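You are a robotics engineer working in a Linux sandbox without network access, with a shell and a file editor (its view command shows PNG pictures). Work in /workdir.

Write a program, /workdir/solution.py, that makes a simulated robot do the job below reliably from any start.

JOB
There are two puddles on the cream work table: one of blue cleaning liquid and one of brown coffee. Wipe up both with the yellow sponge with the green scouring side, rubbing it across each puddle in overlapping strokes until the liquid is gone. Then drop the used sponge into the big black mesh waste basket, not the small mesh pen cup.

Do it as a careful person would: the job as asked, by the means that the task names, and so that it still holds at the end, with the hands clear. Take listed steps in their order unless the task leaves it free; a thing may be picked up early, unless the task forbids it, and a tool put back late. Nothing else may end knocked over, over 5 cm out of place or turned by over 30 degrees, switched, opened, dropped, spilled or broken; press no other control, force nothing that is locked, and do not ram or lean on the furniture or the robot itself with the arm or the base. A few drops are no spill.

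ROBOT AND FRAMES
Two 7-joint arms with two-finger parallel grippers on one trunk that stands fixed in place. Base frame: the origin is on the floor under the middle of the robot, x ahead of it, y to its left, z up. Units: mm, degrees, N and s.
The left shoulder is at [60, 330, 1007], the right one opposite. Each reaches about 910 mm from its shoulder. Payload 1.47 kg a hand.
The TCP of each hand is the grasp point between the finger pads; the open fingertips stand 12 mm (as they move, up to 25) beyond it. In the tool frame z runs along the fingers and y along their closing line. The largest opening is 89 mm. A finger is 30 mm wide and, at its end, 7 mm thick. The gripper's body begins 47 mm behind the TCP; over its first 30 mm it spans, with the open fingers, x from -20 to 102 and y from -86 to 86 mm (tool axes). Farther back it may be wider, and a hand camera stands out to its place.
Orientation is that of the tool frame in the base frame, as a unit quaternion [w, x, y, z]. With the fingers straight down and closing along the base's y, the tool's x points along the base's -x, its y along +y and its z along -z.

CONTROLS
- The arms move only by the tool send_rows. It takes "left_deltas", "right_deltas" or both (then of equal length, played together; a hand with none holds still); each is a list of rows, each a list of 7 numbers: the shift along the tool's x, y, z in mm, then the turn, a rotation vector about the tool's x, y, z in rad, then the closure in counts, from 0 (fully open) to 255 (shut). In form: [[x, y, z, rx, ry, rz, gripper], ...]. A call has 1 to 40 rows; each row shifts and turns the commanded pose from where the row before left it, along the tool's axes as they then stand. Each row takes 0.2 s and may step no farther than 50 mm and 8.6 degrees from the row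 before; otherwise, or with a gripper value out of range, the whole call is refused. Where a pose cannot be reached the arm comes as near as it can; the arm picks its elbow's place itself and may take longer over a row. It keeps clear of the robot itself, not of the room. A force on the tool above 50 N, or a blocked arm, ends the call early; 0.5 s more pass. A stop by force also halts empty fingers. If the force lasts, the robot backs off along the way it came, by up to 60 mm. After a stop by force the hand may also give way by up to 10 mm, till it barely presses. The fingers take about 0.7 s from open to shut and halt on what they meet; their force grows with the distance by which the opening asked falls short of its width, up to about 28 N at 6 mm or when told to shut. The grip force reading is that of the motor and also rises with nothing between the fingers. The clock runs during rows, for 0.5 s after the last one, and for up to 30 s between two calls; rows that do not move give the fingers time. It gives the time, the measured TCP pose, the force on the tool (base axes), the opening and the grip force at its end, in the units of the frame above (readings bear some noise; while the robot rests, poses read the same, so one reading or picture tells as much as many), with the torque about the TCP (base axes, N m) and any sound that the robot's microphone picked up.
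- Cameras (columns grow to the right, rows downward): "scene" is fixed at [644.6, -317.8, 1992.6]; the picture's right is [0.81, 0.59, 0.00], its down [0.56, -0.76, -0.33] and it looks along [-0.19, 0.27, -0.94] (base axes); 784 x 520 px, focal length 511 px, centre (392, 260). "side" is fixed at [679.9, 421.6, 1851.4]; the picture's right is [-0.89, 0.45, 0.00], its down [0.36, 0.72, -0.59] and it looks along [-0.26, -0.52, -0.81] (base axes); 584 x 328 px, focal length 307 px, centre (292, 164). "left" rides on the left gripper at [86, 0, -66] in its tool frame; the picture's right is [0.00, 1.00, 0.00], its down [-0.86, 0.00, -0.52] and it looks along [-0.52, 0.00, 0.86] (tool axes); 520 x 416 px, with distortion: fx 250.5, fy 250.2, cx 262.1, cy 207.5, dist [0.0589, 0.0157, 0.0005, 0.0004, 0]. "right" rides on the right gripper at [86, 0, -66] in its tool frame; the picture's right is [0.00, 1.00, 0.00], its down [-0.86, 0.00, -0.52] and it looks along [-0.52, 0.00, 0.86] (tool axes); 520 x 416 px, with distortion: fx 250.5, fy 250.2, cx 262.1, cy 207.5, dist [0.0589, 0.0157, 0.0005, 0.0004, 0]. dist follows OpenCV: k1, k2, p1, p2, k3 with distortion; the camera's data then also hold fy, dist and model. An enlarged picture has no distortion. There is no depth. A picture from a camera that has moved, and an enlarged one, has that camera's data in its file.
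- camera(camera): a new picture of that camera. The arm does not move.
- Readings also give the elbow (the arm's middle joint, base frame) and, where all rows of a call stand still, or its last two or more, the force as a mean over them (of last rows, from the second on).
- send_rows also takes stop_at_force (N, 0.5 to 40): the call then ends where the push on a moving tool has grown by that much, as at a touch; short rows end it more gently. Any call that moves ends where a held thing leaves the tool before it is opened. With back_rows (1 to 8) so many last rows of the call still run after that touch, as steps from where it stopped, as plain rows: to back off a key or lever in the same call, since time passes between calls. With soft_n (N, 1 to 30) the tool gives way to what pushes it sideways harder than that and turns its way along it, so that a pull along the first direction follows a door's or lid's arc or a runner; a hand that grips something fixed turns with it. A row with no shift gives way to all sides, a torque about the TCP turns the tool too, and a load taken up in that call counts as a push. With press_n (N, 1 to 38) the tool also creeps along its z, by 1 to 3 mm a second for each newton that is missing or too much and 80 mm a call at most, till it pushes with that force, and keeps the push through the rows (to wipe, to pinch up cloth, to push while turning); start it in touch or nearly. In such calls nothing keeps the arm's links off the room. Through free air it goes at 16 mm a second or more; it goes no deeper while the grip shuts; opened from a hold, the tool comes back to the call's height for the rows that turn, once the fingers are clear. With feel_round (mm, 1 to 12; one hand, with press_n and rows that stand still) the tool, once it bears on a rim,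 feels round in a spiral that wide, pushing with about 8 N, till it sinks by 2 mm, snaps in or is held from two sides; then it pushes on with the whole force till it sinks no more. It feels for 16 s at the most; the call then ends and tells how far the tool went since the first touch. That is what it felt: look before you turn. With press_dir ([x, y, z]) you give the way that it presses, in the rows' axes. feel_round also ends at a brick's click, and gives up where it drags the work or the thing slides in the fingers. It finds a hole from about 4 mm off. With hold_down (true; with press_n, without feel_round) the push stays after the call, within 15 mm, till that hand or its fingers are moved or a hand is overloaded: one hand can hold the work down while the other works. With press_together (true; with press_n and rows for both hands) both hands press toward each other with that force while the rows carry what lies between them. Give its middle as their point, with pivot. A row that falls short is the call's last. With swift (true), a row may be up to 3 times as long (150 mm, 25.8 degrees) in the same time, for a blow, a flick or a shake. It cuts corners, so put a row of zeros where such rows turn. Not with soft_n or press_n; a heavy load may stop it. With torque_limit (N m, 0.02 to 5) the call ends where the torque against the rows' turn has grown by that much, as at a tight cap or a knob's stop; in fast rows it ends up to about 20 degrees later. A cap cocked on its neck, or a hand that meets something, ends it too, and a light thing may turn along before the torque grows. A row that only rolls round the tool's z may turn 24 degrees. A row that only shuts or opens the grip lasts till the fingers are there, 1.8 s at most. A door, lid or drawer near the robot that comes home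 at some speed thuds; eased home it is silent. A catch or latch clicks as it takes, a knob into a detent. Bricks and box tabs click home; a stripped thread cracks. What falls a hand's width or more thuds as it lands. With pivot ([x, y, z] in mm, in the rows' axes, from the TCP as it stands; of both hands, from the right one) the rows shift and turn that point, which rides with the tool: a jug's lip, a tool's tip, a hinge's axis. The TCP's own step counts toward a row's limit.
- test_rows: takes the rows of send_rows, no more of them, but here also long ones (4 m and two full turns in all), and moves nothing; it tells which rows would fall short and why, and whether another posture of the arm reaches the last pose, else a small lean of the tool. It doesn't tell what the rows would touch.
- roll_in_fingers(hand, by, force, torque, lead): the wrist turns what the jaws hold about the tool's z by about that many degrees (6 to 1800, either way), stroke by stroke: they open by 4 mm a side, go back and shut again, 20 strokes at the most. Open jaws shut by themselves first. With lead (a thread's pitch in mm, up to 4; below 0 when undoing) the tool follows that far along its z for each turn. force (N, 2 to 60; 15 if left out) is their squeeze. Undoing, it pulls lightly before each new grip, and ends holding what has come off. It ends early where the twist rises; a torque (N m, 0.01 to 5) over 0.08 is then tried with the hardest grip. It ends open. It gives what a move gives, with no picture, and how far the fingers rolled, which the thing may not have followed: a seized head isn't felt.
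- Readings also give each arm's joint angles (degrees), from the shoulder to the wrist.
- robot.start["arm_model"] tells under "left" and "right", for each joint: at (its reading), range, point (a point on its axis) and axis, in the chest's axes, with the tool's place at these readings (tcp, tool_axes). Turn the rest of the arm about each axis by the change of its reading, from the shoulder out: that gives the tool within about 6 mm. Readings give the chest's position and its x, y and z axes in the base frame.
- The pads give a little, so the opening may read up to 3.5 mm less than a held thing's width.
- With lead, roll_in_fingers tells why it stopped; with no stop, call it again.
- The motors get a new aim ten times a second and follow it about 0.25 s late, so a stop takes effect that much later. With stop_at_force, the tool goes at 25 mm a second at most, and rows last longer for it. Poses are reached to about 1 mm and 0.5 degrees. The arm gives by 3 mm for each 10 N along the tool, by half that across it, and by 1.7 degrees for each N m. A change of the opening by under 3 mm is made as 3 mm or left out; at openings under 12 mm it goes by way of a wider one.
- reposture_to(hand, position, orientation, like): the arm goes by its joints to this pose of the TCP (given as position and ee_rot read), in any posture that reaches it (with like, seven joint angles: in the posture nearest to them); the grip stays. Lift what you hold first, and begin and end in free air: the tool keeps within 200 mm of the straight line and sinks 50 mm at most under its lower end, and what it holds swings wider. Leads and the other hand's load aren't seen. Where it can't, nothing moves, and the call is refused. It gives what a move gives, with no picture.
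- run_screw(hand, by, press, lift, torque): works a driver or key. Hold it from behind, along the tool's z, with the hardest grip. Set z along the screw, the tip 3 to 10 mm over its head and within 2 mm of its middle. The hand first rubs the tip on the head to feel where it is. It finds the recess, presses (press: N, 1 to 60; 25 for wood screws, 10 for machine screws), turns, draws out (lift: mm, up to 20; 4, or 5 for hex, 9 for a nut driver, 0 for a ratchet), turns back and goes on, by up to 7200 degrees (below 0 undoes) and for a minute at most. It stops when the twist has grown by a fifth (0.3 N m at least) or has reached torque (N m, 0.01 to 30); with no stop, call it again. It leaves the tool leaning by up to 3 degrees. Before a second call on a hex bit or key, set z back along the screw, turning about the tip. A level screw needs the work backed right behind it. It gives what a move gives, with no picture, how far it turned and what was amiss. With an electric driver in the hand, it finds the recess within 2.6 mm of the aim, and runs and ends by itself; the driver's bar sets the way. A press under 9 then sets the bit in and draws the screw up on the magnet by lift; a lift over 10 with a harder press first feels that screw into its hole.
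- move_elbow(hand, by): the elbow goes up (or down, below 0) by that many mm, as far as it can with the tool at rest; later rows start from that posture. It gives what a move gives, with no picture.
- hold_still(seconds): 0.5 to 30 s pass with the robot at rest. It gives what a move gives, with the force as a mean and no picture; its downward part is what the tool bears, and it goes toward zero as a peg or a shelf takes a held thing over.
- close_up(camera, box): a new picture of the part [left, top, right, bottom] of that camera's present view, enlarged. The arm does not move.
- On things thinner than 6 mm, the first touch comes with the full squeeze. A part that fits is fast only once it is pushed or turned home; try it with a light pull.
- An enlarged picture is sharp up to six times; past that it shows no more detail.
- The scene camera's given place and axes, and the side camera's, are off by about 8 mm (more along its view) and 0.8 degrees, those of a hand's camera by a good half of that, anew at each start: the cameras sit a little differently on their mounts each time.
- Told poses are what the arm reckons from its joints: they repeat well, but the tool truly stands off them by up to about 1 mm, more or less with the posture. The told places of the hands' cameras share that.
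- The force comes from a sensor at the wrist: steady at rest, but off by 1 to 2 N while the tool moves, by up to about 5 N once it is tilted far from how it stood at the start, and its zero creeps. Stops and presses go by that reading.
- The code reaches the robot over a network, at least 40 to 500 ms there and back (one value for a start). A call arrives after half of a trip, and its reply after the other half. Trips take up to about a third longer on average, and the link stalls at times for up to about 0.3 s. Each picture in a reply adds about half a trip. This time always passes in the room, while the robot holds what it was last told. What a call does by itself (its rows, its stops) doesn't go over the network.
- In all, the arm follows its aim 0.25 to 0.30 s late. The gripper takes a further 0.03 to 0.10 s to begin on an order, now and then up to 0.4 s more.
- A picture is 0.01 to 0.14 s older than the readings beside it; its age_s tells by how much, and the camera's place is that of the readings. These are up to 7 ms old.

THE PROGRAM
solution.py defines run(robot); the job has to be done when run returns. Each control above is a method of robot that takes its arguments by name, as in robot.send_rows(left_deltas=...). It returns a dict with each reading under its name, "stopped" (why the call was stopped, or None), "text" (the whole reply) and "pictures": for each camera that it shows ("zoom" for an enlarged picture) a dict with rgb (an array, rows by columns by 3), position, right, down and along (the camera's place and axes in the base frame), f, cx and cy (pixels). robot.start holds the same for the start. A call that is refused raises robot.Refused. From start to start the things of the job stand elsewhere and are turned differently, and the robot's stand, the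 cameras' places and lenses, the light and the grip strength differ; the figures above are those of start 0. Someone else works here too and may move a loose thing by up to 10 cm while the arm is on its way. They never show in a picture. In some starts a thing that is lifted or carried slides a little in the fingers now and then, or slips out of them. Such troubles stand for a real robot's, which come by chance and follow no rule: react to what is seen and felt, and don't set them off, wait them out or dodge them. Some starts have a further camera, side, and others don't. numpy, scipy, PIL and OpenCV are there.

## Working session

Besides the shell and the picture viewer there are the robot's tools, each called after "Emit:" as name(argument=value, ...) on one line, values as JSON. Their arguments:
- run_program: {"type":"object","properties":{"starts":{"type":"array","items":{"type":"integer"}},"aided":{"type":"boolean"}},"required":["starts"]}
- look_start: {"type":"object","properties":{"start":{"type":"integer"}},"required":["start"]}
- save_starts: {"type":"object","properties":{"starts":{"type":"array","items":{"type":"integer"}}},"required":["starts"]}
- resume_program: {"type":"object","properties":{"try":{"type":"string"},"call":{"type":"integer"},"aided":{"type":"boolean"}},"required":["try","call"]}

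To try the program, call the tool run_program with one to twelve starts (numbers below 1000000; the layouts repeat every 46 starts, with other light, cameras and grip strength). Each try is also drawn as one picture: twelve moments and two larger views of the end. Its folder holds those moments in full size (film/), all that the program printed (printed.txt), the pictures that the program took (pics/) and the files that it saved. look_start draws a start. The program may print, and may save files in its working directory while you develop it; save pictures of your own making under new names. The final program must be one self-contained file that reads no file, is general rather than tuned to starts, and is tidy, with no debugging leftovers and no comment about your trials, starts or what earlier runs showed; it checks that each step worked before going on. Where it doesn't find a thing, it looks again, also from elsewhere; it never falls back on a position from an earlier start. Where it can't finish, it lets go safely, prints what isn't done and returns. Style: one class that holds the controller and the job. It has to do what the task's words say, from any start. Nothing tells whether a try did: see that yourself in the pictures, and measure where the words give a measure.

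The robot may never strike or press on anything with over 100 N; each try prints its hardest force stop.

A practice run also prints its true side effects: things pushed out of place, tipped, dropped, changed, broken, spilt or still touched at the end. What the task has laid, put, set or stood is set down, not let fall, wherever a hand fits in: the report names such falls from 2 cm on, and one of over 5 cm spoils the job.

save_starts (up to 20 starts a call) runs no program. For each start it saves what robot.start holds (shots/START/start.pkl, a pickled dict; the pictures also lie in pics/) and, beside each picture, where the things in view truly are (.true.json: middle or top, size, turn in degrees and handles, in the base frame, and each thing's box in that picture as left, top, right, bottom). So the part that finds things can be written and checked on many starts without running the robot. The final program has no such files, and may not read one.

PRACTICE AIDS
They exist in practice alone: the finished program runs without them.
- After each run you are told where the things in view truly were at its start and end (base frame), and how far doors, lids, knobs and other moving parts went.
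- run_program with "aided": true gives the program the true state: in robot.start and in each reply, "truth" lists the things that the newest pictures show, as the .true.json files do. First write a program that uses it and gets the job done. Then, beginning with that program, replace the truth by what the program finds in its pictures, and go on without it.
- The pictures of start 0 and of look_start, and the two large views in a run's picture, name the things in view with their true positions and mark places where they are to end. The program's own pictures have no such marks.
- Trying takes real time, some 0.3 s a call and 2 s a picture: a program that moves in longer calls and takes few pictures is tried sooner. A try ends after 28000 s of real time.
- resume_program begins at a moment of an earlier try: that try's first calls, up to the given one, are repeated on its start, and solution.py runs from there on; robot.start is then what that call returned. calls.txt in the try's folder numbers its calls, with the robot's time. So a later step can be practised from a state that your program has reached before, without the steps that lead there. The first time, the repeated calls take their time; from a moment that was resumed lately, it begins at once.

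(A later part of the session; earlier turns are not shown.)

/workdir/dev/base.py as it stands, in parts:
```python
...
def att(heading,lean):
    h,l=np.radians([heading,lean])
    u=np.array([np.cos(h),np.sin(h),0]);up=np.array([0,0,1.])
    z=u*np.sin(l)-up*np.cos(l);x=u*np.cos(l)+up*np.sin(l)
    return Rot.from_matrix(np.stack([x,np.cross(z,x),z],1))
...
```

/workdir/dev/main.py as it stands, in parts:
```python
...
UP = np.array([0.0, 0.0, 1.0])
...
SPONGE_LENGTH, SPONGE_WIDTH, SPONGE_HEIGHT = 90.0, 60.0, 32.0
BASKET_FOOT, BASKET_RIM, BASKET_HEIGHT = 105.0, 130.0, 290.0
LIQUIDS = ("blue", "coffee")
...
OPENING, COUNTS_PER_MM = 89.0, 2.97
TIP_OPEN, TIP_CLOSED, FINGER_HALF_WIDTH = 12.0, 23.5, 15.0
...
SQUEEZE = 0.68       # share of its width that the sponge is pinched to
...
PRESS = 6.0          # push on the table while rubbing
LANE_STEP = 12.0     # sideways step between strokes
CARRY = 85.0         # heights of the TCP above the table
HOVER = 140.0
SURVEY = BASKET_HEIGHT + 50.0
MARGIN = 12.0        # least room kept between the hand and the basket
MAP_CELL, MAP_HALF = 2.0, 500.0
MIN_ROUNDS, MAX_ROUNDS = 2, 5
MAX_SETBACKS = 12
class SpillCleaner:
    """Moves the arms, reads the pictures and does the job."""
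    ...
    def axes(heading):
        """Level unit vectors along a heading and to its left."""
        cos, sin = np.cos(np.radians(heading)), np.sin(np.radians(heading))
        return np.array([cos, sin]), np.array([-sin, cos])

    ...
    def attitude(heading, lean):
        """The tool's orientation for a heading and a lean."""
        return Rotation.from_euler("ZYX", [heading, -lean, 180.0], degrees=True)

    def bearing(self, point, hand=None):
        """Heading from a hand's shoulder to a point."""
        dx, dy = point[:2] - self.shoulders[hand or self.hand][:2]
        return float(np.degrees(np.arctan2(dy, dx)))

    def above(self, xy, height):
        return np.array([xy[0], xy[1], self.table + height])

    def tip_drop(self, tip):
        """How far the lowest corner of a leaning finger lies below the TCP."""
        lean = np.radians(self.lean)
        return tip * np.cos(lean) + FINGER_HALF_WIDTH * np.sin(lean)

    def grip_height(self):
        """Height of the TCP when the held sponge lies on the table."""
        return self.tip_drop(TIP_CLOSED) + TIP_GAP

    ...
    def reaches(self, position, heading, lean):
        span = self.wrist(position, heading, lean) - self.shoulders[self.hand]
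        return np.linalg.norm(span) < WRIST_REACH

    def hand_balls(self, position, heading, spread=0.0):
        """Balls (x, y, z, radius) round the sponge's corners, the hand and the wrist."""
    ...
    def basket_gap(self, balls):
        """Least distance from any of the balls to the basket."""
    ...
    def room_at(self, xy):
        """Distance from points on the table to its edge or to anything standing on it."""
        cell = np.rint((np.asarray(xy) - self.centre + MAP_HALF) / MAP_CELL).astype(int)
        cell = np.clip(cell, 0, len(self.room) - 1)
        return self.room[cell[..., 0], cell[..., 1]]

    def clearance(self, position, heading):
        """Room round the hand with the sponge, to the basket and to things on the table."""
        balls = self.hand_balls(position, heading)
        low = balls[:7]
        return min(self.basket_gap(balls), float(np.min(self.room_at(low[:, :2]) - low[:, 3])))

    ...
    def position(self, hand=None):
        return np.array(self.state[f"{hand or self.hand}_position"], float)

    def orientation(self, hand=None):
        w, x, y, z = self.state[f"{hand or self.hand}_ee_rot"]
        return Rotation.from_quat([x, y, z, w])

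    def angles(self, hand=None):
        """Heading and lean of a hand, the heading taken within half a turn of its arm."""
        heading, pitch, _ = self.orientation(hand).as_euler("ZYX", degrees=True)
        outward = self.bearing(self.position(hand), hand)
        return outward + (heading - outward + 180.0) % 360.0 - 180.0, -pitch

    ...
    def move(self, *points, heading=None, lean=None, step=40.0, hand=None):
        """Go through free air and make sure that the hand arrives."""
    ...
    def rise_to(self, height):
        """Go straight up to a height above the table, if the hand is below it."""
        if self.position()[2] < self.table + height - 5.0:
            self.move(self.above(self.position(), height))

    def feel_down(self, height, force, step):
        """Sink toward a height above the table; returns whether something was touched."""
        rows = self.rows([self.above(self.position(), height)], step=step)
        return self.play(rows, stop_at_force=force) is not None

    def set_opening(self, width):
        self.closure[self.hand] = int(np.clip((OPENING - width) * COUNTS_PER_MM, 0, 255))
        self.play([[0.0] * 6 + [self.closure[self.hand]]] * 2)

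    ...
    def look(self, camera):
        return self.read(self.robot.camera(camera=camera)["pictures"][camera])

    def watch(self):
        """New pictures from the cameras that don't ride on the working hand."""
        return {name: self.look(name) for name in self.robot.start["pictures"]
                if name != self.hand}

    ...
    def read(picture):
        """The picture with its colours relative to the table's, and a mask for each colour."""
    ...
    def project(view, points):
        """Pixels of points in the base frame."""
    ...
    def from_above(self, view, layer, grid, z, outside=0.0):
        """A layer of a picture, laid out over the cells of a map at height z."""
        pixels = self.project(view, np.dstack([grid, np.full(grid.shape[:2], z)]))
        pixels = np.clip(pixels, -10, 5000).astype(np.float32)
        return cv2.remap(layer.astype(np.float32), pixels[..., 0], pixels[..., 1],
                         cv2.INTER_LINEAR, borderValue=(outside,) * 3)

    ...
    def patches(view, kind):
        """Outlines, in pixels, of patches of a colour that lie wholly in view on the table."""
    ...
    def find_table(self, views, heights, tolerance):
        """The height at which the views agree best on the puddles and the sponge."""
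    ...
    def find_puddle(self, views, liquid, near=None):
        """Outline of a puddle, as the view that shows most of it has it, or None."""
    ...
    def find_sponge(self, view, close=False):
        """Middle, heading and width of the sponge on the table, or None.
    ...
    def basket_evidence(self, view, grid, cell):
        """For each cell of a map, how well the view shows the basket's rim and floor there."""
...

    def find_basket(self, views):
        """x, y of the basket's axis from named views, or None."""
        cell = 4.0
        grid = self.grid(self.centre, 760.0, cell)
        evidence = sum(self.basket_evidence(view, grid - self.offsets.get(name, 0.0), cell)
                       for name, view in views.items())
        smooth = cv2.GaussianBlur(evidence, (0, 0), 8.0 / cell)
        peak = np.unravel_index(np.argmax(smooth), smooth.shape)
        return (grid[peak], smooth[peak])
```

```bash
cd /workdir/dev; python3 - <<'E'
s=open('main.py').read()
b=s.index("    def find_basket")
s=s[:b]+'''    def find_basket(self, views):
        """x, y of the basket's axis from named views, or None."""
        cell = 4.0
        grid = self.grid(self.centre, 760.0, cell)
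        sightings = []
        for name, view in views.items():
            evidence = cv2.GaussianBlur(self.basket_evidence(view, grid, cell), (0, 0), 0.6)
            peak = np.unravel_index(np.argmax(evidence), evidence.shape)
            if evidence[peak] > 0.28:
                sightings.append((evidence[peak], grid[peak] + self.offsets.get(name, 0.0)))
        if not sightings:
            return None
        best = max(sightings, key=lambda seen: seen[0])[1]
        weights, places = zip(*(seen for seen in sightings if np.linalg.norm(seen[1] - best) < 50))
        return np.average(places, axis=0, weights=weights)

    def map_table(self, views):
        """Map how far each place is from anything but bare table, puddles and the sponge."""
        grid = self.grid(self.centre, MAP_HALF, MAP_CELL)
        free = np.zeros(grid.shape[:2], np.uint8)
        for view in views:
            bare = view["masks"]["table"].astype(np.uint8)
            for kind in (*LIQUIDS, "green"):
                for patch in self.patches(view, kind):
                    corners = [patch.astype(np.int32)]
                    cv2.fillPoly(bare, corners, 1)
                    cv2.polylines(bare, corners, True, 1, 27 if kind == "green" else 15)
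            seen = (self.from_above(view, bare, grid, self.table) > 0.5).astype(np.uint8)
            free |= cv2.erode(seen, np.ones((3, 3), np.uint8))
        _, labels, stats, _ = cv2.connectedComponentsWithStats(1 - free)
        free[stats[labels, cv2.CC_STAT_AREA] * MAP_CELL ** 2 < 200.0] = 1
        self.room = cv2.distanceTransform(free, cv2.DIST_L2, 5) * MAP_CELL

    def sponge_in_hand(self):
        """Mask of the sponge between the fingers in a new picture, or None if it isn't held."""
        if not self.closure[self.hand] or self.state[f"{self.hand}_finger_force"] < 2.0:
            return None
        view = self.look(self.hand)
        column, row = np.rint(self.project(view, self.position())).astype(int)
        _, labels = cv2.connectedComponents(view["masks"]["sponge"].astype(np.uint8))
        between = labels[row - 35:row + 5, column - 12:column + 12]
        if np.mean(between > 0) < 0.3:
            return None
        return labels == np.bincount(between[between > 0]).argmax()

    def find_residue(self, view, middle):
        """Places round a wiped spot that still show liquid: (faint traces, plain liquid)."""
        grid = self.grid(middle, 130.0, 1.0)
        colour = cv2.GaussianBlur(self.from_above(view, view["colour"], grid, self.table),
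                                  (0, 0), 1.2)
        _, labels, stats, _ = cv2.connectedComponentsWithStats(
            (view["masks"]["sponge"] | (view["colour"][..., 0] < 0.3)).astype(np.uint8))
        solid = view["masks"]["sponge"] | (view["colour"][..., 0] < 0.3)
        solid &= stats[labels, cv2.CC_STAT_AREA] > 1500
        hidden = self.from_above(view, cv2.dilate(solid.astype(np.uint8), np.ones((15, 15))),
                                 grid, self.table, outside=1.0) > 0
        usable = ~hidden & (self.room_at(grid) > 12.0)
        red, green, blue = np.log(np.maximum(colour, 0.02)).transpose(2, 0, 1)
        strength = np.zeros_like(red)
        for tint, full in ((green - red, 0.22), (green - blue, 0.5)):
            level = np.where(usable, tint, np.median(tint[usable]))
            level = np.clip(128 + 400 * level, 0, 255).astype(np.uint8)
            strength = np.maximum(strength, (tint - (cv2.medianBlur(level, 101) - 128.0) / 400) / full)
        strength *= usable
        self.last_strength = strength, usable, colour
        return grid[strength > 0.14], grid[strength > 0.4]

    # ------------------------------------------------------------------ getting about

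    def route_gap(self, points, heading, spread):
        """Least room to the basket on a way through the points, turning on its first leg."""
        now = np.array([*self.position(), self.angles()[0]])
        gap = np.inf
        for point in points:
            goal = np.array([*point, heading])
            for pose in np.linspace(now, goal, 12)[1:]:
                gap = min(gap, self.basket_gap(self.hand_balls(pose[:3], pose[3], spread)))
            now = goal
        return gap

    def aside(self, point):
        """A point at the same height, a hand's breadth farther from the basket."""
        away = point[:2] - self.basket
        return point + np.append(120.0 * away / np.linalg.norm(away), 0.0)

    def travel(self, goal, heading):
        """Move the working hand to a pose, by a way that keeps it off the basket."""
        spread = 0.0 if self.closure[self.hand] else 13.0
        here = self.position()
        routes = [[goal], [self.aside(goal), goal], [self.aside(here), self.aside(goal), goal]]
        route = max(routes, key=lambda points: min(self.route_gap(points, heading, spread), MARGIN))
        self.move(*route, heading=heading, lean=self.lean, step=40.0 if spread else 30.0)

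    def view_from_above(self, xy, heading):
        """Picture of the working hand's camera from high over a place on the table."""
        goal = self.above(xy - 120.0 * self.axes(heading)[0], SURVEY)
        if self.position()[2] > goal[2] - 5.0:
            self.move(goal, heading=heading, lean=self.lean)
        else:
            self.travel(goal, heading)
        return self.look(self.hand)

    # ------------------------------------------------------------------ surveying

    def first_look(self):
        """Find the table, the puddles and the basket roughly; if need be from more places."""
        views = {name: self.read(picture) for name, picture in self.state["pictures"].items()}
        seen = list(views.values())
        homes = {side: self.position(side) for side in self.shoulders}
        for ahead, apart in ((100.0, 0.0), (100.0, 200.0), (0.0, 350.0), (None, None)):
            self.table = self.find_table(seen, np.arange(400.0, 1150.0, 2.0), 20.0)
            if self.table is not None:
                self.puddles = {liquid: self.find_puddle(seen, liquid) for liquid in LIQUIDS}
                if all(outline is not None for outline in self.puddles.values()):
                    self.centre = np.mean([self.middle(o) for o in self.puddles.values()], axis=0)
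                    self.basket = self.find_basket(views)
                    if self.basket is not None:
                        return views
            if ahead is None:
                raise RuntimeError("the two puddles and the basket weren't all found")
            for side, home in homes.items():
                self.move(home + [ahead, apart * np.sign(self.shoulders[side][1]), 0.0], hand=side)
            views = {name: self.look(name) for name in views}
            seen += views.values()

    def post_idle_hand(self):
        """Take the other hand out of the way, to where its camera watches the basket."""
        shoulder = self.shoulders[self.idle]
        post = shoulder + [240.0, 130.0 * np.sign(shoulder[1]), 400.0]
        dx, dy = (self.basket + self.centre) / 2 - post[:2]
        heading = float(np.degrees(np.arctan2(dy, dx)))
        self.move(post, heading=heading, lean=55.0, hand=self.idle)

    def survey(self):
        """Choose the hand and its lean, then measure the work area from close by."""
        watching = self.first_look()
        spots = [self.middle(self.puddles[liquid]) for liquid in LIQUIDS]
        self.hand, self.idle = sorted(self.shoulders, key=lambda side: max(
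            np.linalg.norm(spot - self.shoulders[side][:2]) for spot in spots))
        for self.lean in (25.0, 30.0, 35.0, 40.0):
            if all(self.reaches(self.above(spot + 60.0 * self.axes(self.bearing(spot))[0], 35.0),
                                self.bearing(spot), self.lean) for spot in spots):
                break
        self.post_idle_hand()
        watching[self.idle] = self.look(self.idle)
        del watching[self.hand]

        heading = self.bearing(self.centre)
        views = [self.view_from_above(spot, heading) for spot in spots]
        self.table = self.find_table(views, self.table + np.arange(-50.0, 50.0), 4.0) or self.table
        for liquid, spot in zip(LIQUIDS, spots):
            outline = self.find_puddle(views, liquid, spot)
            if outline is not None:
                self.puddles[liquid] = outline
        for name, view in watching.items():
            errors = [self.middle(outline) - self.middle(seen)
                      for liquid, outline in self.puddles.items()
                      if (seen := self.find_puddle([view], liquid, self.middle(outline))) is not None]
            if errors:
                self.offsets[name] = np.mean(errors, axis=0)
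        self.map_table(views)
        self.update_basket(watching)
        return views[-1]

    def update_basket(self, views=None):
        """Look where the basket stands now; returns whether it was seen."""
        place = self.find_basket(views or self.watch())
        if place is not None:
            self.basket = place
        return place is not None

    # ------------------------------------------------------------------ taking the sponge

    def locate_sponge(self):
        """Find the sponge with the watching cameras, or else search the table from above."""
        views = self.watch()
        self.update_basket(views)
        for name, view in views.items():
            sponge = self.find_sponge(view)
            if sponge and self.within_reach(sponge[0]):
                return sponge[0] + self.offsets.get(name, 0.0), *sponge[1:]
        for offset in ((0, 0), (-60, 250), (-60, -200)):
            place = self.centre + np.array(offset) * [1, np.sign(self.shoulders[self.hand][1])]
            sponge = self.find_sponge(self.view_from_above(place, self.bearing(place)))
            if sponge and self.within_reach(sponge[0]):
                return sponge
        raise RuntimeError("the sponge isn't to be found on the table")

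    def within_reach(self, xy):
        """Whether a place lies outside the basket and near enough to the working arm."""
        return (np.linalg.norm(xy - self.basket) > BASKET_FOOT
                and self.reaches(self.above(xy, 35.0), self.bearing(xy), 40.0))

    def grasp_pose(self, middle, along):
        """x, y and heading of the TCP for a grip across the sponge, clear of the basket."""
        outward = self.bearing(middle)
        nearest = outward + (along - outward + 90.0) % 180.0 - 90.0
        options = []
        for heading in (nearest, nearest - 180.0 * np.sign(nearest - outward)):
            xy = middle - 4.0 * self.axes(heading)[0]
            poses = [self.above(xy, height) for height in (self.grip_height(), CARRY, HOVER)]
            gap = min(self.basket_gap(self.hand_balls(pose, heading, 13.0)) for pose in poses)
            if abs(heading - outward) < 135.0 and self.reaches(poses[0], heading, self.lean):
                options.append((min(gap, 25.0) - 0.03 * abs(heading - outward), gap, xy, heading))
        if not options or max(option[1] for option in options) < 0.0:
            raise RuntimeError("the sponge lies where the hand can't get at it")
        return max(options, key=lambda option: option[0])[2:]

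    def aim_error(self, middle, along):
        """How far the sponge lies ahead of and beside the grip, and how far it is turned."""
        heading = self.angles()[0]
        ahead, left = self.axes(heading)
        offset = middle - 4.0 * ahead - self.position()[:2]
        return abs(offset @ ahead), abs(offset @ left), abs((along - heading + 90.0) % 180.0 - 90.0)

    def lower_round_sponge(self):
        """Bring the open fingers down beside the sponge; the first time, feel for the table."""
        self.move(self.above(self.position(), self.tip_drop(TIP_OPEN) + SPONGE_HEIGHT + 14.0))
        if self.feel_down(self.grip_height(), 4.0, 5.0):
            return False
        if not self.table_felt:
            if not self.feel_down(self.tip_drop(TIP_OPEN) - 20.0, 3.0, 2.0):
                return False
            self.table = self.position()[2] - self.tip_drop(TIP_OPEN)
            self.table_felt = True
            self.move(self.above(self.position(), self.grip_height()))
        return True

    def take_sponge(self):
        """Grip the sponge across its width and lift it, checking the aim on the way down."""
        self.set_opening(OPENING)
        self.rise_to(HOVER)
        sponge = None
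        for _ in range(8):
            middle, along, width = sponge or self.locate_sponge()
            xy, heading = self.grasp_pose(middle, along)
            self.travel(self.above(xy, HOVER), heading)
            sponge = self.find_sponge(self.look(self.hand))
            if not sponge or np.any(np.array(self.aim_error(*sponge[:2])) > (25.0, 25.0, 15.0)):
                continue
            xy, heading = self.grasp_pose(*sponge[:2])
            self.move(self.above(xy, CARRY), heading=heading)
            lowered = self.lower_round_sponge()
            sponge = self.find_sponge(self.look(self.hand))
            if lowered and sponge and np.all(np.array(self.aim_error(*sponge[:2])) < (9.0, 7.0, 9.0)):
                self.set_opening(SQUEEZE * min(sponge[2], SPONGE_WIDTH))
                self.rise_to(CARRY)
                self.grip_view = self.sponge_in_hand()
                if self.grip_view is None:
                    raise InterruptedError("the sponge didn't come up with the fingers")
                return
            self.rise_to(HOVER)
        raise InterruptedError("the fingers didn't get round the sponge")

    def put_down(self):
        """Lay the sponge on the table below the hand and let go of it."""
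        self.feel_down(self.grip_height() - 3.0, 2.0, 5.0)
        self.set_opening(OPENING)
        self.rise_to(HOVER)

    def grip_is_sound(self):
        """Whether the sponge still sits in the fingers as it did when it was taken."""
        mask = self.sponge_in_hand()
        if mask is None:
            raise InterruptedError("the sponge has left the fingers")
        return np.sum(mask & self.grip_view) > 0.85 * np.sum(mask | self.grip_view)

    # ------------------------------------------------------------------ wiping

    def strokes(self, wet, heading, overhang):
        """Turning points of the TCP for overlapping strokes to and fro across wet places."""
        ahead, left = self.axes(heading)
        near, far = np.min(wet @ ahead), np.max(wet @ ahead)
        right_edge, left_edge = np.min(wet @ left), np.max(wet @ left)
        half = max((left_edge - right_edge - SPONGE_WIDTH) / 2 + overhang, LANE_STEP)
        count = int(np.ceil(2 * half / LANE_STEP)) + 1
        lanes = (left_edge + right_edge) / 2 + np.linspace(-half, half, count)
        ends = (near - overhang - 10.0, far + overhang - 20.0)
        points = [(near - SPONGE_LENGTH / 2 - 8.0, lanes.mean())]
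        for index, lane in enumerate([lanes.mean(), *lanes, lanes.mean()]):
            points += [(ends[index % 2], lane), (ends[1 - index % 2], lane)]
        return np.array([a * ahead + b * left for a, b in points])

    def plan_strokes(self, wet, overhang):
        """Heading and strokes that leave the most room round the hand."""
        outward = self.bearing(wet.mean(axis=0))
        plans = []
        for turn in range(-60, 61, 6):
            heading = outward + turn
            path = self.strokes(wet, heading, overhang)
            poses = [self.above(xy, self.grip_height()) for xy in path]
            if all(self.reaches(pose, heading, self.lean) for pose in poses):
                room = min(self.clearance(pose, heading) for pose in poses)
                plans.append((min(room, 30.0) - 0.1 * abs(turn), heading, path))
        if not plans:
            raise RuntimeError("a puddle lies out of reach")
        _, heading, path = max(plans, key=lambda plan: plan[0])
        for xy in path:
            for _ in range(3):
                balls = self.hand_balls(self.above(xy, self.grip_height()), heading)
                away = (xy - self.basket) / np.linalg.norm(xy - self.basket)
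                xy += max(MARGIN - self.basket_gap(balls), 0.0) * away
        return heading, path

    def rub(self, wet, overhang):
        """Set the sponge down beside the wet places and rub it across them."""
        heading, path = self.plan_strokes(wet, overhang)
        self.travel(self.above(path[0], CARRY), heading)
        sound = self.grip_is_sound()
        self.move(self.above(path[0], self.grip_height() + 26.0))
        touched = self.feel_down(self.grip_height() - 3.0, 2.0, 4.0)
        hang = self.position()[2] - self.table - self.grip_height()
        if not (sound and touched and 0.0 < hang < 12.0):
            self.put_down()
            raise InterruptedError("the sponge has shifted in the fingers")
        down = self.orientation().inv().apply(-UP).tolist()
        level = self.position()[2]
        rows = [[0.0] * 6 + [self.closure[self.hand]]] * 2
        rows += self.rows([(*xy, level) for xy in path[1:]], heading, self.lean, step=14.0)
        stopped = self.play(rows, press_n=PRESS, press_dir=down)
        if stopped:
            raise InterruptedError(stopped)
        self.rise_to(CARRY)

    def inspect(self, liquid):
        """Look at a wiped spot past the held sponge; returns its traces and its liquid."""
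        middle = self.middle(self.puddles[liquid])
        heading = self.bearing(middle)
        ahead, left = self.axes(heading)
        places = [middle - 160.0 * ahead, *(middle - 100.0 * ahead + side * left for side in (130, -130))]
        place = max(places, key=lambda xy: min(self.clearance(self.above(xy, CARRY), heading), 40.0))
        self.travel(self.above(place, HOVER + 15.0), heading)
        return self.find_residue(self.look(self.hand), middle)

    def wipe(self, liquid):
        """Rub a puddle, round after round, till nothing of it shows."""
        wet = self.puddles[liquid]
        self.update_basket()
        while True:
            done = self.rounds[liquid]
            if done >= MIN_ROUNDS:
                traces, plain = self.inspect(liquid)
                if len(traces) < 12 or (done >= MAX_ROUNDS and len(plain) < 12):
                    return
                if done >= MAX_ROUNDS:
                    raise RuntimeError(f"the {liquid} puddle won't come off")
                wet = traces
            self.rub(wet, 12.0 if done == 0 else 22.0)
            self.rounds[liquid] += 1

    # ------------------------------------------------------------------ throwing it away

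    def drop_pose(self):
        """Pose that holds the sponge over the basket, as near its axis as the arm gets."""
        heading = self.bearing(self.basket)
        for short in range(15, 100, 5):
            goal = self.above(self.basket - short * self.axes(heading)[0], BASKET_HEIGHT + 90.0)
            for lean in range(35, 81, 5):
                if self.reaches(goal, heading, lean):
                    return goal, heading, lean
        raise RuntimeError("the basket stands out of reach")

    def shows_sponge_in_basket(self, view, offset=0.0):
        grid = self.grid(self.basket - offset, BASKET_FOOT, 2.0)
        floor = np.linalg.norm(grid - grid.mean(axis=(0, 1)), axis=-1) < 0.9 * BASKET_FOOT
        red, green, blue = self.from_above(view, view["colour"], grid, self.table + 25.0).transpose(2, 0, 1)
        sponge = (green > 0.1) & (green > 1.1 * blue) & ((green > 1.15 * red) | (green > 1.35 * blue))
        return np.sum(sponge & floor) * 4.0 > 900.0

    def discard(self):
        """Carry the sponge over the basket, let it fall, and see that it lies inside."""
        self.update_basket()
        goal, heading, lean = self.drop_pose()
        start = self.centre
        while np.linalg.norm(start - self.basket) < BASKET_RIM + 190.0:
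            start = (start + self.aside(np.append(start, 0.0))[:2]) / 2
        start = start - 40.0 * self.axes(heading)[0]
        self.travel(self.above(start, HOVER), self.bearing(start))
        self.grip_is_sound()
        self.move((*start, goal[2]), heading=heading, lean=lean, step=30.0)
        for _ in range(3):
            self.move(goal, heading=heading, lean=lean, step=30.0)
            aimed_at = self.basket
            self.update_basket()
            if np.linalg.norm(self.basket - aimed_at) < 20.0:
                break
            goal, heading, lean = self.drop_pose()
        self.set_opening(OPENING)
        self.move(goal - [*(130.0 * self.axes(heading)[0]), 0.0], lean=40.0)
        self.binned = self.shows_sponge_in_basket(self.look(self.hand))
        self.move((*start, goal[2]), heading=self.bearing(start), lean=self.lean)
        if not self.binned:
            self.check_basket()

    def check_basket(self):
        views = self.watch()
        self.update_basket(views)
        self.binned = any(self.shows_sponge_in_basket(view, self.offsets.get(name, 0.0))
                          for name, view in views.items())

    # ------------------------------------------------------------------ the job

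    def work(self):
        """Carry the job on from where it stands."""
        if self.sponge_in_hand() is None:
            if len(self.wiped) == len(LIQUIDS):
                self.check_basket()
                if self.binned:
                    return
            self.take_sponge()
        for liquid in LIQUIDS:
            if liquid not in self.wiped:
                self.wipe(liquid)
                self.wiped.add(liquid)
        self.discard()

    def run(self):
        try:
            self.survey()
            for _ in range(MAX_SETBACKS):
                try:
                    self.work()
                except InterruptedError as setback:
                    print(f"Carrying on after a setback: {setback}")
                    self.rise_to(CARRY)
                if self.binned:
                    break
        except (RuntimeError, InterruptedError, self.robot.Refused) as error:
            print(f"Giving up: {error}")
        self.finish()

    def finish(self):
        """Leave the hands empty and clear, and tell what is left undone."""
        undone = [f"wiping up the {liquid} puddle" for liquid in LIQUIDS if liquid not in self.wiped]
        undone += [] if self.binned else ["dropping the sponge into the basket"]
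        print("Not done: " + ", ".join(undone) if undone else "Done.")


def run(robot):
    SpillCleaner(robot).run()
'''
open('main.py','w').write(s)
E
cat > debug.py <<'E'


# ---- development logging ----
import functools, pickle
np.set_printoptions(precision=1, suppress=True, linewidth=200)
def _fmt(x):
    if isinstance(x, np.ndarray): return str(x) if x.size <= 4 else f"<{x.shape}>"
    if isinstance(x, (tuple, list)): return "(" + ", ".join(_fmt(v) for v in x[:6]) + ")"
    if isinstance(x, dict): return "{..}"
    if isinstance(x, (float, np.floating)): return f"{x:.1f}"
    return str(x)[:90]
def _trace(name, state=False):
    f = getattr(SpillCleaner, name)
    @functools.wraps(f)
    def g(self, *a, **k):
        r = f(self, *a, **k)
        t = self.state; h = self.hand
        extra = f" | p{t[h+'_position']} F{t[h+'_wrist_force']} w{t[h+'_grip_width']} g{t[h+'_finger_force']} q{[round(v) for v in t[h+'_joint angles']]}" if state else ""
        print(f"{t['clock']:6.1f} {name}{_fmt(a) if name not in ('find_sponge','find_table','find_basket','find_residue') else ''} -> {_fmt(r)}{extra}")
        return r
    setattr(SpillCleaner, name, g)
for _n in ("find_table", "find_sponge", "find_basket", "find_residue", "aim_error", "drop_pose", "shows_sponge_in_basket", "grip_is_sound"): _trace(_n)
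for _n in ("travel", "feel_down", "set_opening", "rub", "discard", "take_sponge"): _trace(_n, True)
def _wrap():
    plan, res, play, survey, hold = SpillCleaner.plan_strokes, SpillCleaner.find_residue, SpillCleaner.play, SpillCleaner.survey, SpillCleaner.sponge_in_hand
    def plan2(self, wet, o):
        h, path = plan(self, wet, o)
        ps = [self.above(xy, self.grip_height()) for xy in path]
        print(f"   plan heading {h:.0f} bearing {self.bearing(wet.mean(0)):.0f} n {len(path)} clear {min(self.clearance(p,h) for p in ps):.0f} basket {min(self.basket_gap(self.hand_balls(p,h)) for p in ps):.0f}")
        return h, path
    def res2(self, view, middle):
        r = res(self, view, middle)
        self.nres = getattr(self, "nres", 0) + 1
        pickle.dump(({k: v for k, v in view.items() if k not in ("colour", "masks")}, middle, self.table, self.centre, self.room.astype(np.float16)), open(f"res{self.nres}.pkl", "wb"))
        return r
    def play2(self, rows, hand=None, **o):
        r = play(self, rows, hand, **o)
        if r and "as much as was asked" not in r: print("   STOP", r)
        if "press_n" in o: print("   pressed", self.state[self.hand + "_position"], self.state[self.hand + "_wrist_force"], "gap %.1f" % (self.position()[2] - self.table - self.tip_drop(TIP_CLOSED)))
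        if "sound" in self.state["text"] or "thud" in self.state["text"]: print("   SOUND", [l for l in self.state["text"].split("\n") if "sound" in l or "thud" in l])
        return r
    def survey2(self):
        r = survey(self)
        print("survey", self.hand, "lean", self.lean, "table", self.table, [self.middle(o) for o in self.puddles.values()], "basket", self.basket, self.offsets)
        cv2.imwrite("room.png", np.clip(self.room * 3, 0, 255).astype(np.uint8)[::-1, ::-1])
        return r
    def hold2(self):
        m = hold(self)
        if m is not None and self.grip_view is not None: print("   in hand: area", m.sum(), "iou %.3f" % ((m & self.grip_view).sum() / (m | self.grip_view).sum()), "g", self.state[self.hand + "_finger_force"])
        return m
    SpillCleaner.plan_strokes, SpillCleaner.find_residue, SpillCleaner.play, SpillCleaner.survey, SpillCleaner.sponge_in_hand = plan2, res2, play2, survey2, hold2
_wrap()
E
python3 - <<'E'
import sys;sys.path.insert(0,'.')
import main,numpy as np
print(main.SpillCleaner.attitude(-20,25).as_matrix().round(3))
exec(open('base.py').read());print(att(-20,25).as_matrix().round(3))
print(main.SpillCleaner.attitude(-20,25).as_euler('ZYX',degrees=True))
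E
cd ..; cat dev/main.py dev/debug.py > solution.py
```

```text
[[ 0.852 -0.342  0.397]
 [-0.31  -0.94  -0.145]
 [ 0.423  0.    -0.906]]
[[ 0.852 -0.342  0.397]
 [-0.31  -0.94  -0.145]
 [ 0.423  0.    -0.906]]
[-20. -25. 180.]
```

Emit:
run_program(starts=[12,6])

```text
start 12: the program ran to its end; ended at 384 s after 127 calls; force stops 0; side effects: none; picture: runs/004_start12/film.png
truly, at the start (base frame, mm): sponge middle [531.0, 203.0, 863.0]; waste paper basket middle [567.0, -156.0, 992.0], turned 175.0 degrees
truly, at the end (base frame, mm): sponge middle [527.0, -162.0, 867.0]; waste paper basket middle [555.0, -169.0, 992.0], turned -180.0 degrees; red fine liner middle [769.0, -53.0, 917.0], turned -90.0 degrees; blue fine liner middle [769.0, -81.0, 917.0], turned -91.0 degrees; hex key middle [719.0, 415.0, 849.0], turned -88.0 degrees
truly, parts that move: third right small parts cabinet drawer slides from 0 (shut) to 125 (open) mm: 0 at the start, 0 to 0 on the way, 0 at the end; second right small parts cabinet drawer slides from 0 (shut) to 125 (open) mm: 0 at the start, 0 to 0 on the way, 0 at the end; plot key slides from 0 (shut) to 3 (open) mm: -0 at the start, -0 to -0 on the way, -0 at the end; stop key slides from 0 (shut) to 3 (open) mm: -0 at the start, -0 to -0 on the way, -0 at the end; ink pad lid turns from 0 (shut) to 170 (open) degrees: -0 at the start, -0 to -0 on the way, -0 at the end; pen key slides from 0 (shut) to 3 (open) mm: -0 at the start, -0 to -0 on the way, -0 at the end; bottom right small parts cabinet drawer slides from 0 (shut) to 125 (open) mm: 0 at the start, 0 to 0 on the way, 0 at the end; bottom third small parts cabinet drawer slides from 0 (shut) to 125 (open) mm: 0 at the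 start, 0 to 0 on the way, 0 at the end
15, 11, 113, -7, 27, 5]
   in hand: area 23297 iou 0.956 g 6.8
 292.3 grip_is_sound() -> True
 295.6 feel_down(31.6, 2.0, 4.0) -> True | p[669.0, 242.2, 888.8] F[-0.8, 0.3, 0.5] w41.6 g7.0 q[-2, 19, 10, 116, -8, 21, 5]
   pressed [758.9, 229.6, 879.9] [-3.8, 0.8, 6.0] gap 5.2
 304.2 rub(<(22, 2)>, 12.0) -> None | p[759.2, 229.6, 927.2] F[-0.4, 0.1, -0.5] w41.2 g6.4 q[1, 32, 9, 89, -8, 34, 5]
   plan heading -8 bearing -8 n 15 clear 42 basket 199
 306.0 travel([669.3 242.3 932.1], -8.1) -> None | p[668.6, 242.6, 932.8] F[-0.9, 0.4, -0.6] w41.2 g6.6 q[-2, 15, 10, 114, -5, 26, 4]
   in hand: area 23079 iou 0.958 g 6.6
 306.0 grip_is_sound() -> True
 309.6 feel_down(31.6, 2.0, 4.0) -> True | p[669.8, 242.1, 887.5] F[-1.0, 0.1, 0.9] w41.6 g7.6 q[-1, 20, 9, 116, -7, 20, 6]
   pressed [768.5, 228.1, 879.5] [-3.7, 0.8, 5.8] gap 4.8
 323.1 rub(<(22, 2)>, 22.0) -> None | p[768.9, 228.6, 927.5] F[-0.5, 0.3, -0.4] w41.2 g6.9 q[2, 34, 7, 86, -7, 36, 4]
 325.2 travel([ 585.6  254.2 1002.1], -8.3) -> None | p[584.7, 253.7, 1001.9] F[-0.6, 0.4, -0.7] w41.2 g6.4 q[-1, -6, 9, 127, 1, 34, -1]
 325.2 find_residue -> (<(605, 2)>, [])
   plan heading -15 bearing -15 n 21 clear 33 basket 129
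 327.0 travel([582.4 208.3 932.1], -14.8) -> None | p[583.4, 208.4, 933.1] F[-0.2, 0.1, -0.1] w41.2 g6.5 q[2, 1, 11, 131, 2, 23, -3]
   in hand: area 23279 iou 0.959 g 6.5
 327.0 grip_is_sound() -> True
 330.4 feel_down(31.6, 2.0, 4.0) -> True | p[582.0, 208.2, 887.6] F[-0.8, 0.3, 1.0] w41.6 g7.8 q[2, 6, 11, 134, -1, 15, -2]
   pressed [605.9, 202.3, 878.6] [3.0, -0.7, 6.4] gap 3.9
 365.7 rub(<(605, 2)>, 22.0) -> None | p[602.7, 202.6, 926.7] F[-0.8, 0.2, -0.7] w41.2 g6.9 q[5, 6, 8, 127, 0, 22, -2]
 367.4 travel([ 585.6  254.2 1002.1], -8.3) -> None | p[586.2, 254.7, 1003.0] F[-0.4, -0.1, -0.5] w41.2 g6.6 q[2, -5, 6, 126, 1, 34, -1]
 367.4 find_residue -> ([], [])
 367.4 find_basket -> [ 560.2 -166.1]
 367.4 drop_pose() -> ([ 549.6 -155.6 1227.1], -44.8, 35)
 370.4 travel([661.  187.6 987.1], -13.4) -> None | p[661.2, 186.9, 985.9] F[-0.7, 0.0, -0.3] w41.2 g6.5 q[6, 12, 8, 109, -4, 35, 2]
   in hand: area 23339 iou 0.942 g 6.5
 370.4 grip_is_sound() -> True
 376.7 find_basket -> [ 561.8 -165.2]
   SOUND ['heard: thud']
 379.2 set_opening(89.0) -> None | p[549.4, -154.9, 1227.4] F[-0.9, 0.5, 0.1] w88.8 g0.1 q[30, 23, 22, 60, -12, 64, 5]
 381.6 shows_sponge_in_basket({..}) -> True
 384.3 discard() -> None | p[661.2, 186.8, 1227.2] F[-0.4, -0.1, 0.1] w88.8 g0.0 q[8, 14, 7, 65, -2, 76, 1]
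Done.

start 6: the program ran to its end; ended at 243 s after 143 calls; force stops 0; side effects: none; picture: runs/004_start6/film.png
truly, at the start (base frame, mm): sponge middle [553.0, 122.0, 863.0]; waste paper basket middle [640.0, -300.0, 992.0], turned -90.0 degrees
truly, at the end (base frame, mm): sponge middle [648.0, -297.0, 867.0]; waste paper basket middle [640.0, -300.0, 992.0], turned -90.0 degrees; red fine liner middle [807.0, -115.0, 917.0], turned -90.0 degrees; blue fine liner middle [807.0, -143.0, 917.0], turned -90.0 degrees; top right small parts cabinet drawer middle [1035.0, 304.0, 1095.0], slid to 0.0 (shut 0.0, open 125.0); hex key middle [769.0, 315.0, 849.0], turned -88.0 degrees; pen stand middle [805.0, -185.0, 879.0], turned -90.0 degrees
truly, parts that move: top right small parts cabinet drawer slides from 0 (shut) to 125 (open) mm: 0 at the start, 0 to 0 on the way, 0 at the end; second right small parts cabinet drawer slides from 0 (shut) to 125 (open) mm: 0 at the start, 0 to 0 on the way, 0 at the end; top third small parts cabinet drawer slides from 0 (shut) to 125 (open) mm: 0 at the start, 0 to 0 on the way, 0 at the end; third right small parts cabinet drawer slides from 0 (shut) to 125 (open) mm: 0 at the start, 0 to 0 on the way, 0 at the end; second third small parts cabinet drawer slides from 0 (shut) to 125 (open) mm: 0 at the start, 0 to 0 on the way, 0 at the end; plot key slides from 0 (shut) to 3 (open) mm: -0 at the start, -0 to -0 on the way, -0 at the end; stop key slides from 0 (shut) to 3 (open) mm: -0 at the start, -0 to -0 on the way, -0 at the end; ink pad lid turns from 0 (shut) to 170 (open) degrees: -0 at the start, -0 to -0 on the way, -0 at the end
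0.958 g 6.5
 148.1 grip_is_sound() -> True
 152.1 feel_down(31.9, 2.0, 4.0) -> True | p[587.0, 133.6, 889.8] F[-0.1, 0.3, 2.1] w40.4 g7.0 q[-3, 11, 22, 131, -22, 10, 21]
   pressed [608.9, 127.5, 883.2] [2.9, -0.6, 6.2] gap 8.0
 182.0 rub(<(44, 2)>, 22.0) -> None | p[606.4, 127.2, 927.3] F[-0.2, 0.5, 0.4] w40.4 g6.3 q[4, 9, 16, 126, -13, 16, 13]
 183.5 travel([ 650.7  136.5 1002.3], -30.2) -> None | p[650.6, 136.0, 1002.6] F[-0.2, 0.3, -0.1] w40.4 g6.4 q[-5, 10, 23, 111, 5, 30, -17]
 183.5 find_residue -> ([[625.7  83.9]], [])
 183.5 find_basket -> [ 641.8 -292.5]
   plan heading -15 bearing -15 n 11 clear 40 basket 253
 188.0 travel([719.8 153.3 932.3], -15.1) -> None | p[720.3, 153.3, 933.3] F[-0.2, 0.3, 0.1] w40.4 g6.1 q[5, 26, 11, 101, -10, 24, 6]
   in hand: area 22743 iou 0.946 g 6.1
 188.0 grip_is_sound() -> True
 191.9 feel_down(31.9, 2.0, 4.0) -> True | p[720.7, 153.7, 889.7] F[-0.2, 0.5, 1.8] w40.4 g6.4 q[6, 30, 10, 103, -11, 18, 7]
   pressed [805.7, 129.3, 883.7] [-2.9, 1.2, 5.8] gap 8.5
 200.9 rub(<(21, 2)>, 12.0) -> None | p[806.2, 130.1, 927.8] F[-0.1, 0.7, 0.2] w40.4 g6.2 q[9, 44, 9, 71, -10, 35, 5]
   plan heading -15 bearing -15 n 15 clear 34 basket 247
 202.6 travel([719.8 153.3 932.3], -15.1) -> None | p[719.7, 153.4, 933.1] F[-0.1, 0.2, 0.5] w40.4 g6.5 q[6, 26, 10, 101, -9, 24, 6]
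   in hand: area 22840 iou 0.945 g 6.5
 202.6 grip_is_sound() -> True
 206.7 feel_down(31.9, 2.0, 4.0) -> True | p[720.0, 152.9, 890.0] F[-0.5, 0.5, 1.8] w40.4 g6.9 q[7, 29, 8, 103, -10, 18, 7]
   pressed [817.2, 127.1, 883.7] [-3.1, 1.4, 5.9] gap 8.5
 220.8 rub(<(21, 2)>, 22.0) -> None | p[816.5, 127.1, 927.9] F[-0.2, 0.3, 0.4] w40.4 g6.4 q[10, 47, 8, 67, -8, 37, 4]
 223.3 travel([ 637.5  174.1 1002.3], -15.1) -> None | p[638.2, 174.2, 1002.8] F[-0.3, -0.1, 0.6] w40.4 g6.7 q[4, 5, 11, 117, -2, 28, 1]
 223.3 find_residue -> ([], [])
 223.3 find_basket -> [ 641.8 -292.5]
 223.3 drop_pose() -> ([ 631.5 -281.5 1227.3], -46.9, 70)
 227.5 travel([702.   74.5 987.3], -21.7) -> None | p[702.2, 74.5, 987.5] F[-0.5, 0.4, 0.1] w40.4 g6.2 q[11, 24, 12, 95, -9, 32, 6]
   in hand: area 22214 iou 0.912 g 6.2
 227.5 grip_is_sound() -> True
 234.4 find_basket -> [ 643.2 -295.2]
   SOUND ['heard: thud']
 237.8 set_opening(89.0) -> None | p[630.6, -281.6, 1226.7] F[-0.3, 0.5, 0.9] w88.4 g0.0 q[48, 41, -1, 55, 2, 15, -2]
 240.0 shows_sponge_in_basket({..}) -> True
 243.0 discard() -> None | p[702.9, 74.0, 1227.4] F[-0.8, 0.7, 1.0] w88.4 g0.1 q[26, 31, -10, 42, 6, 77, -2]
Done.
```

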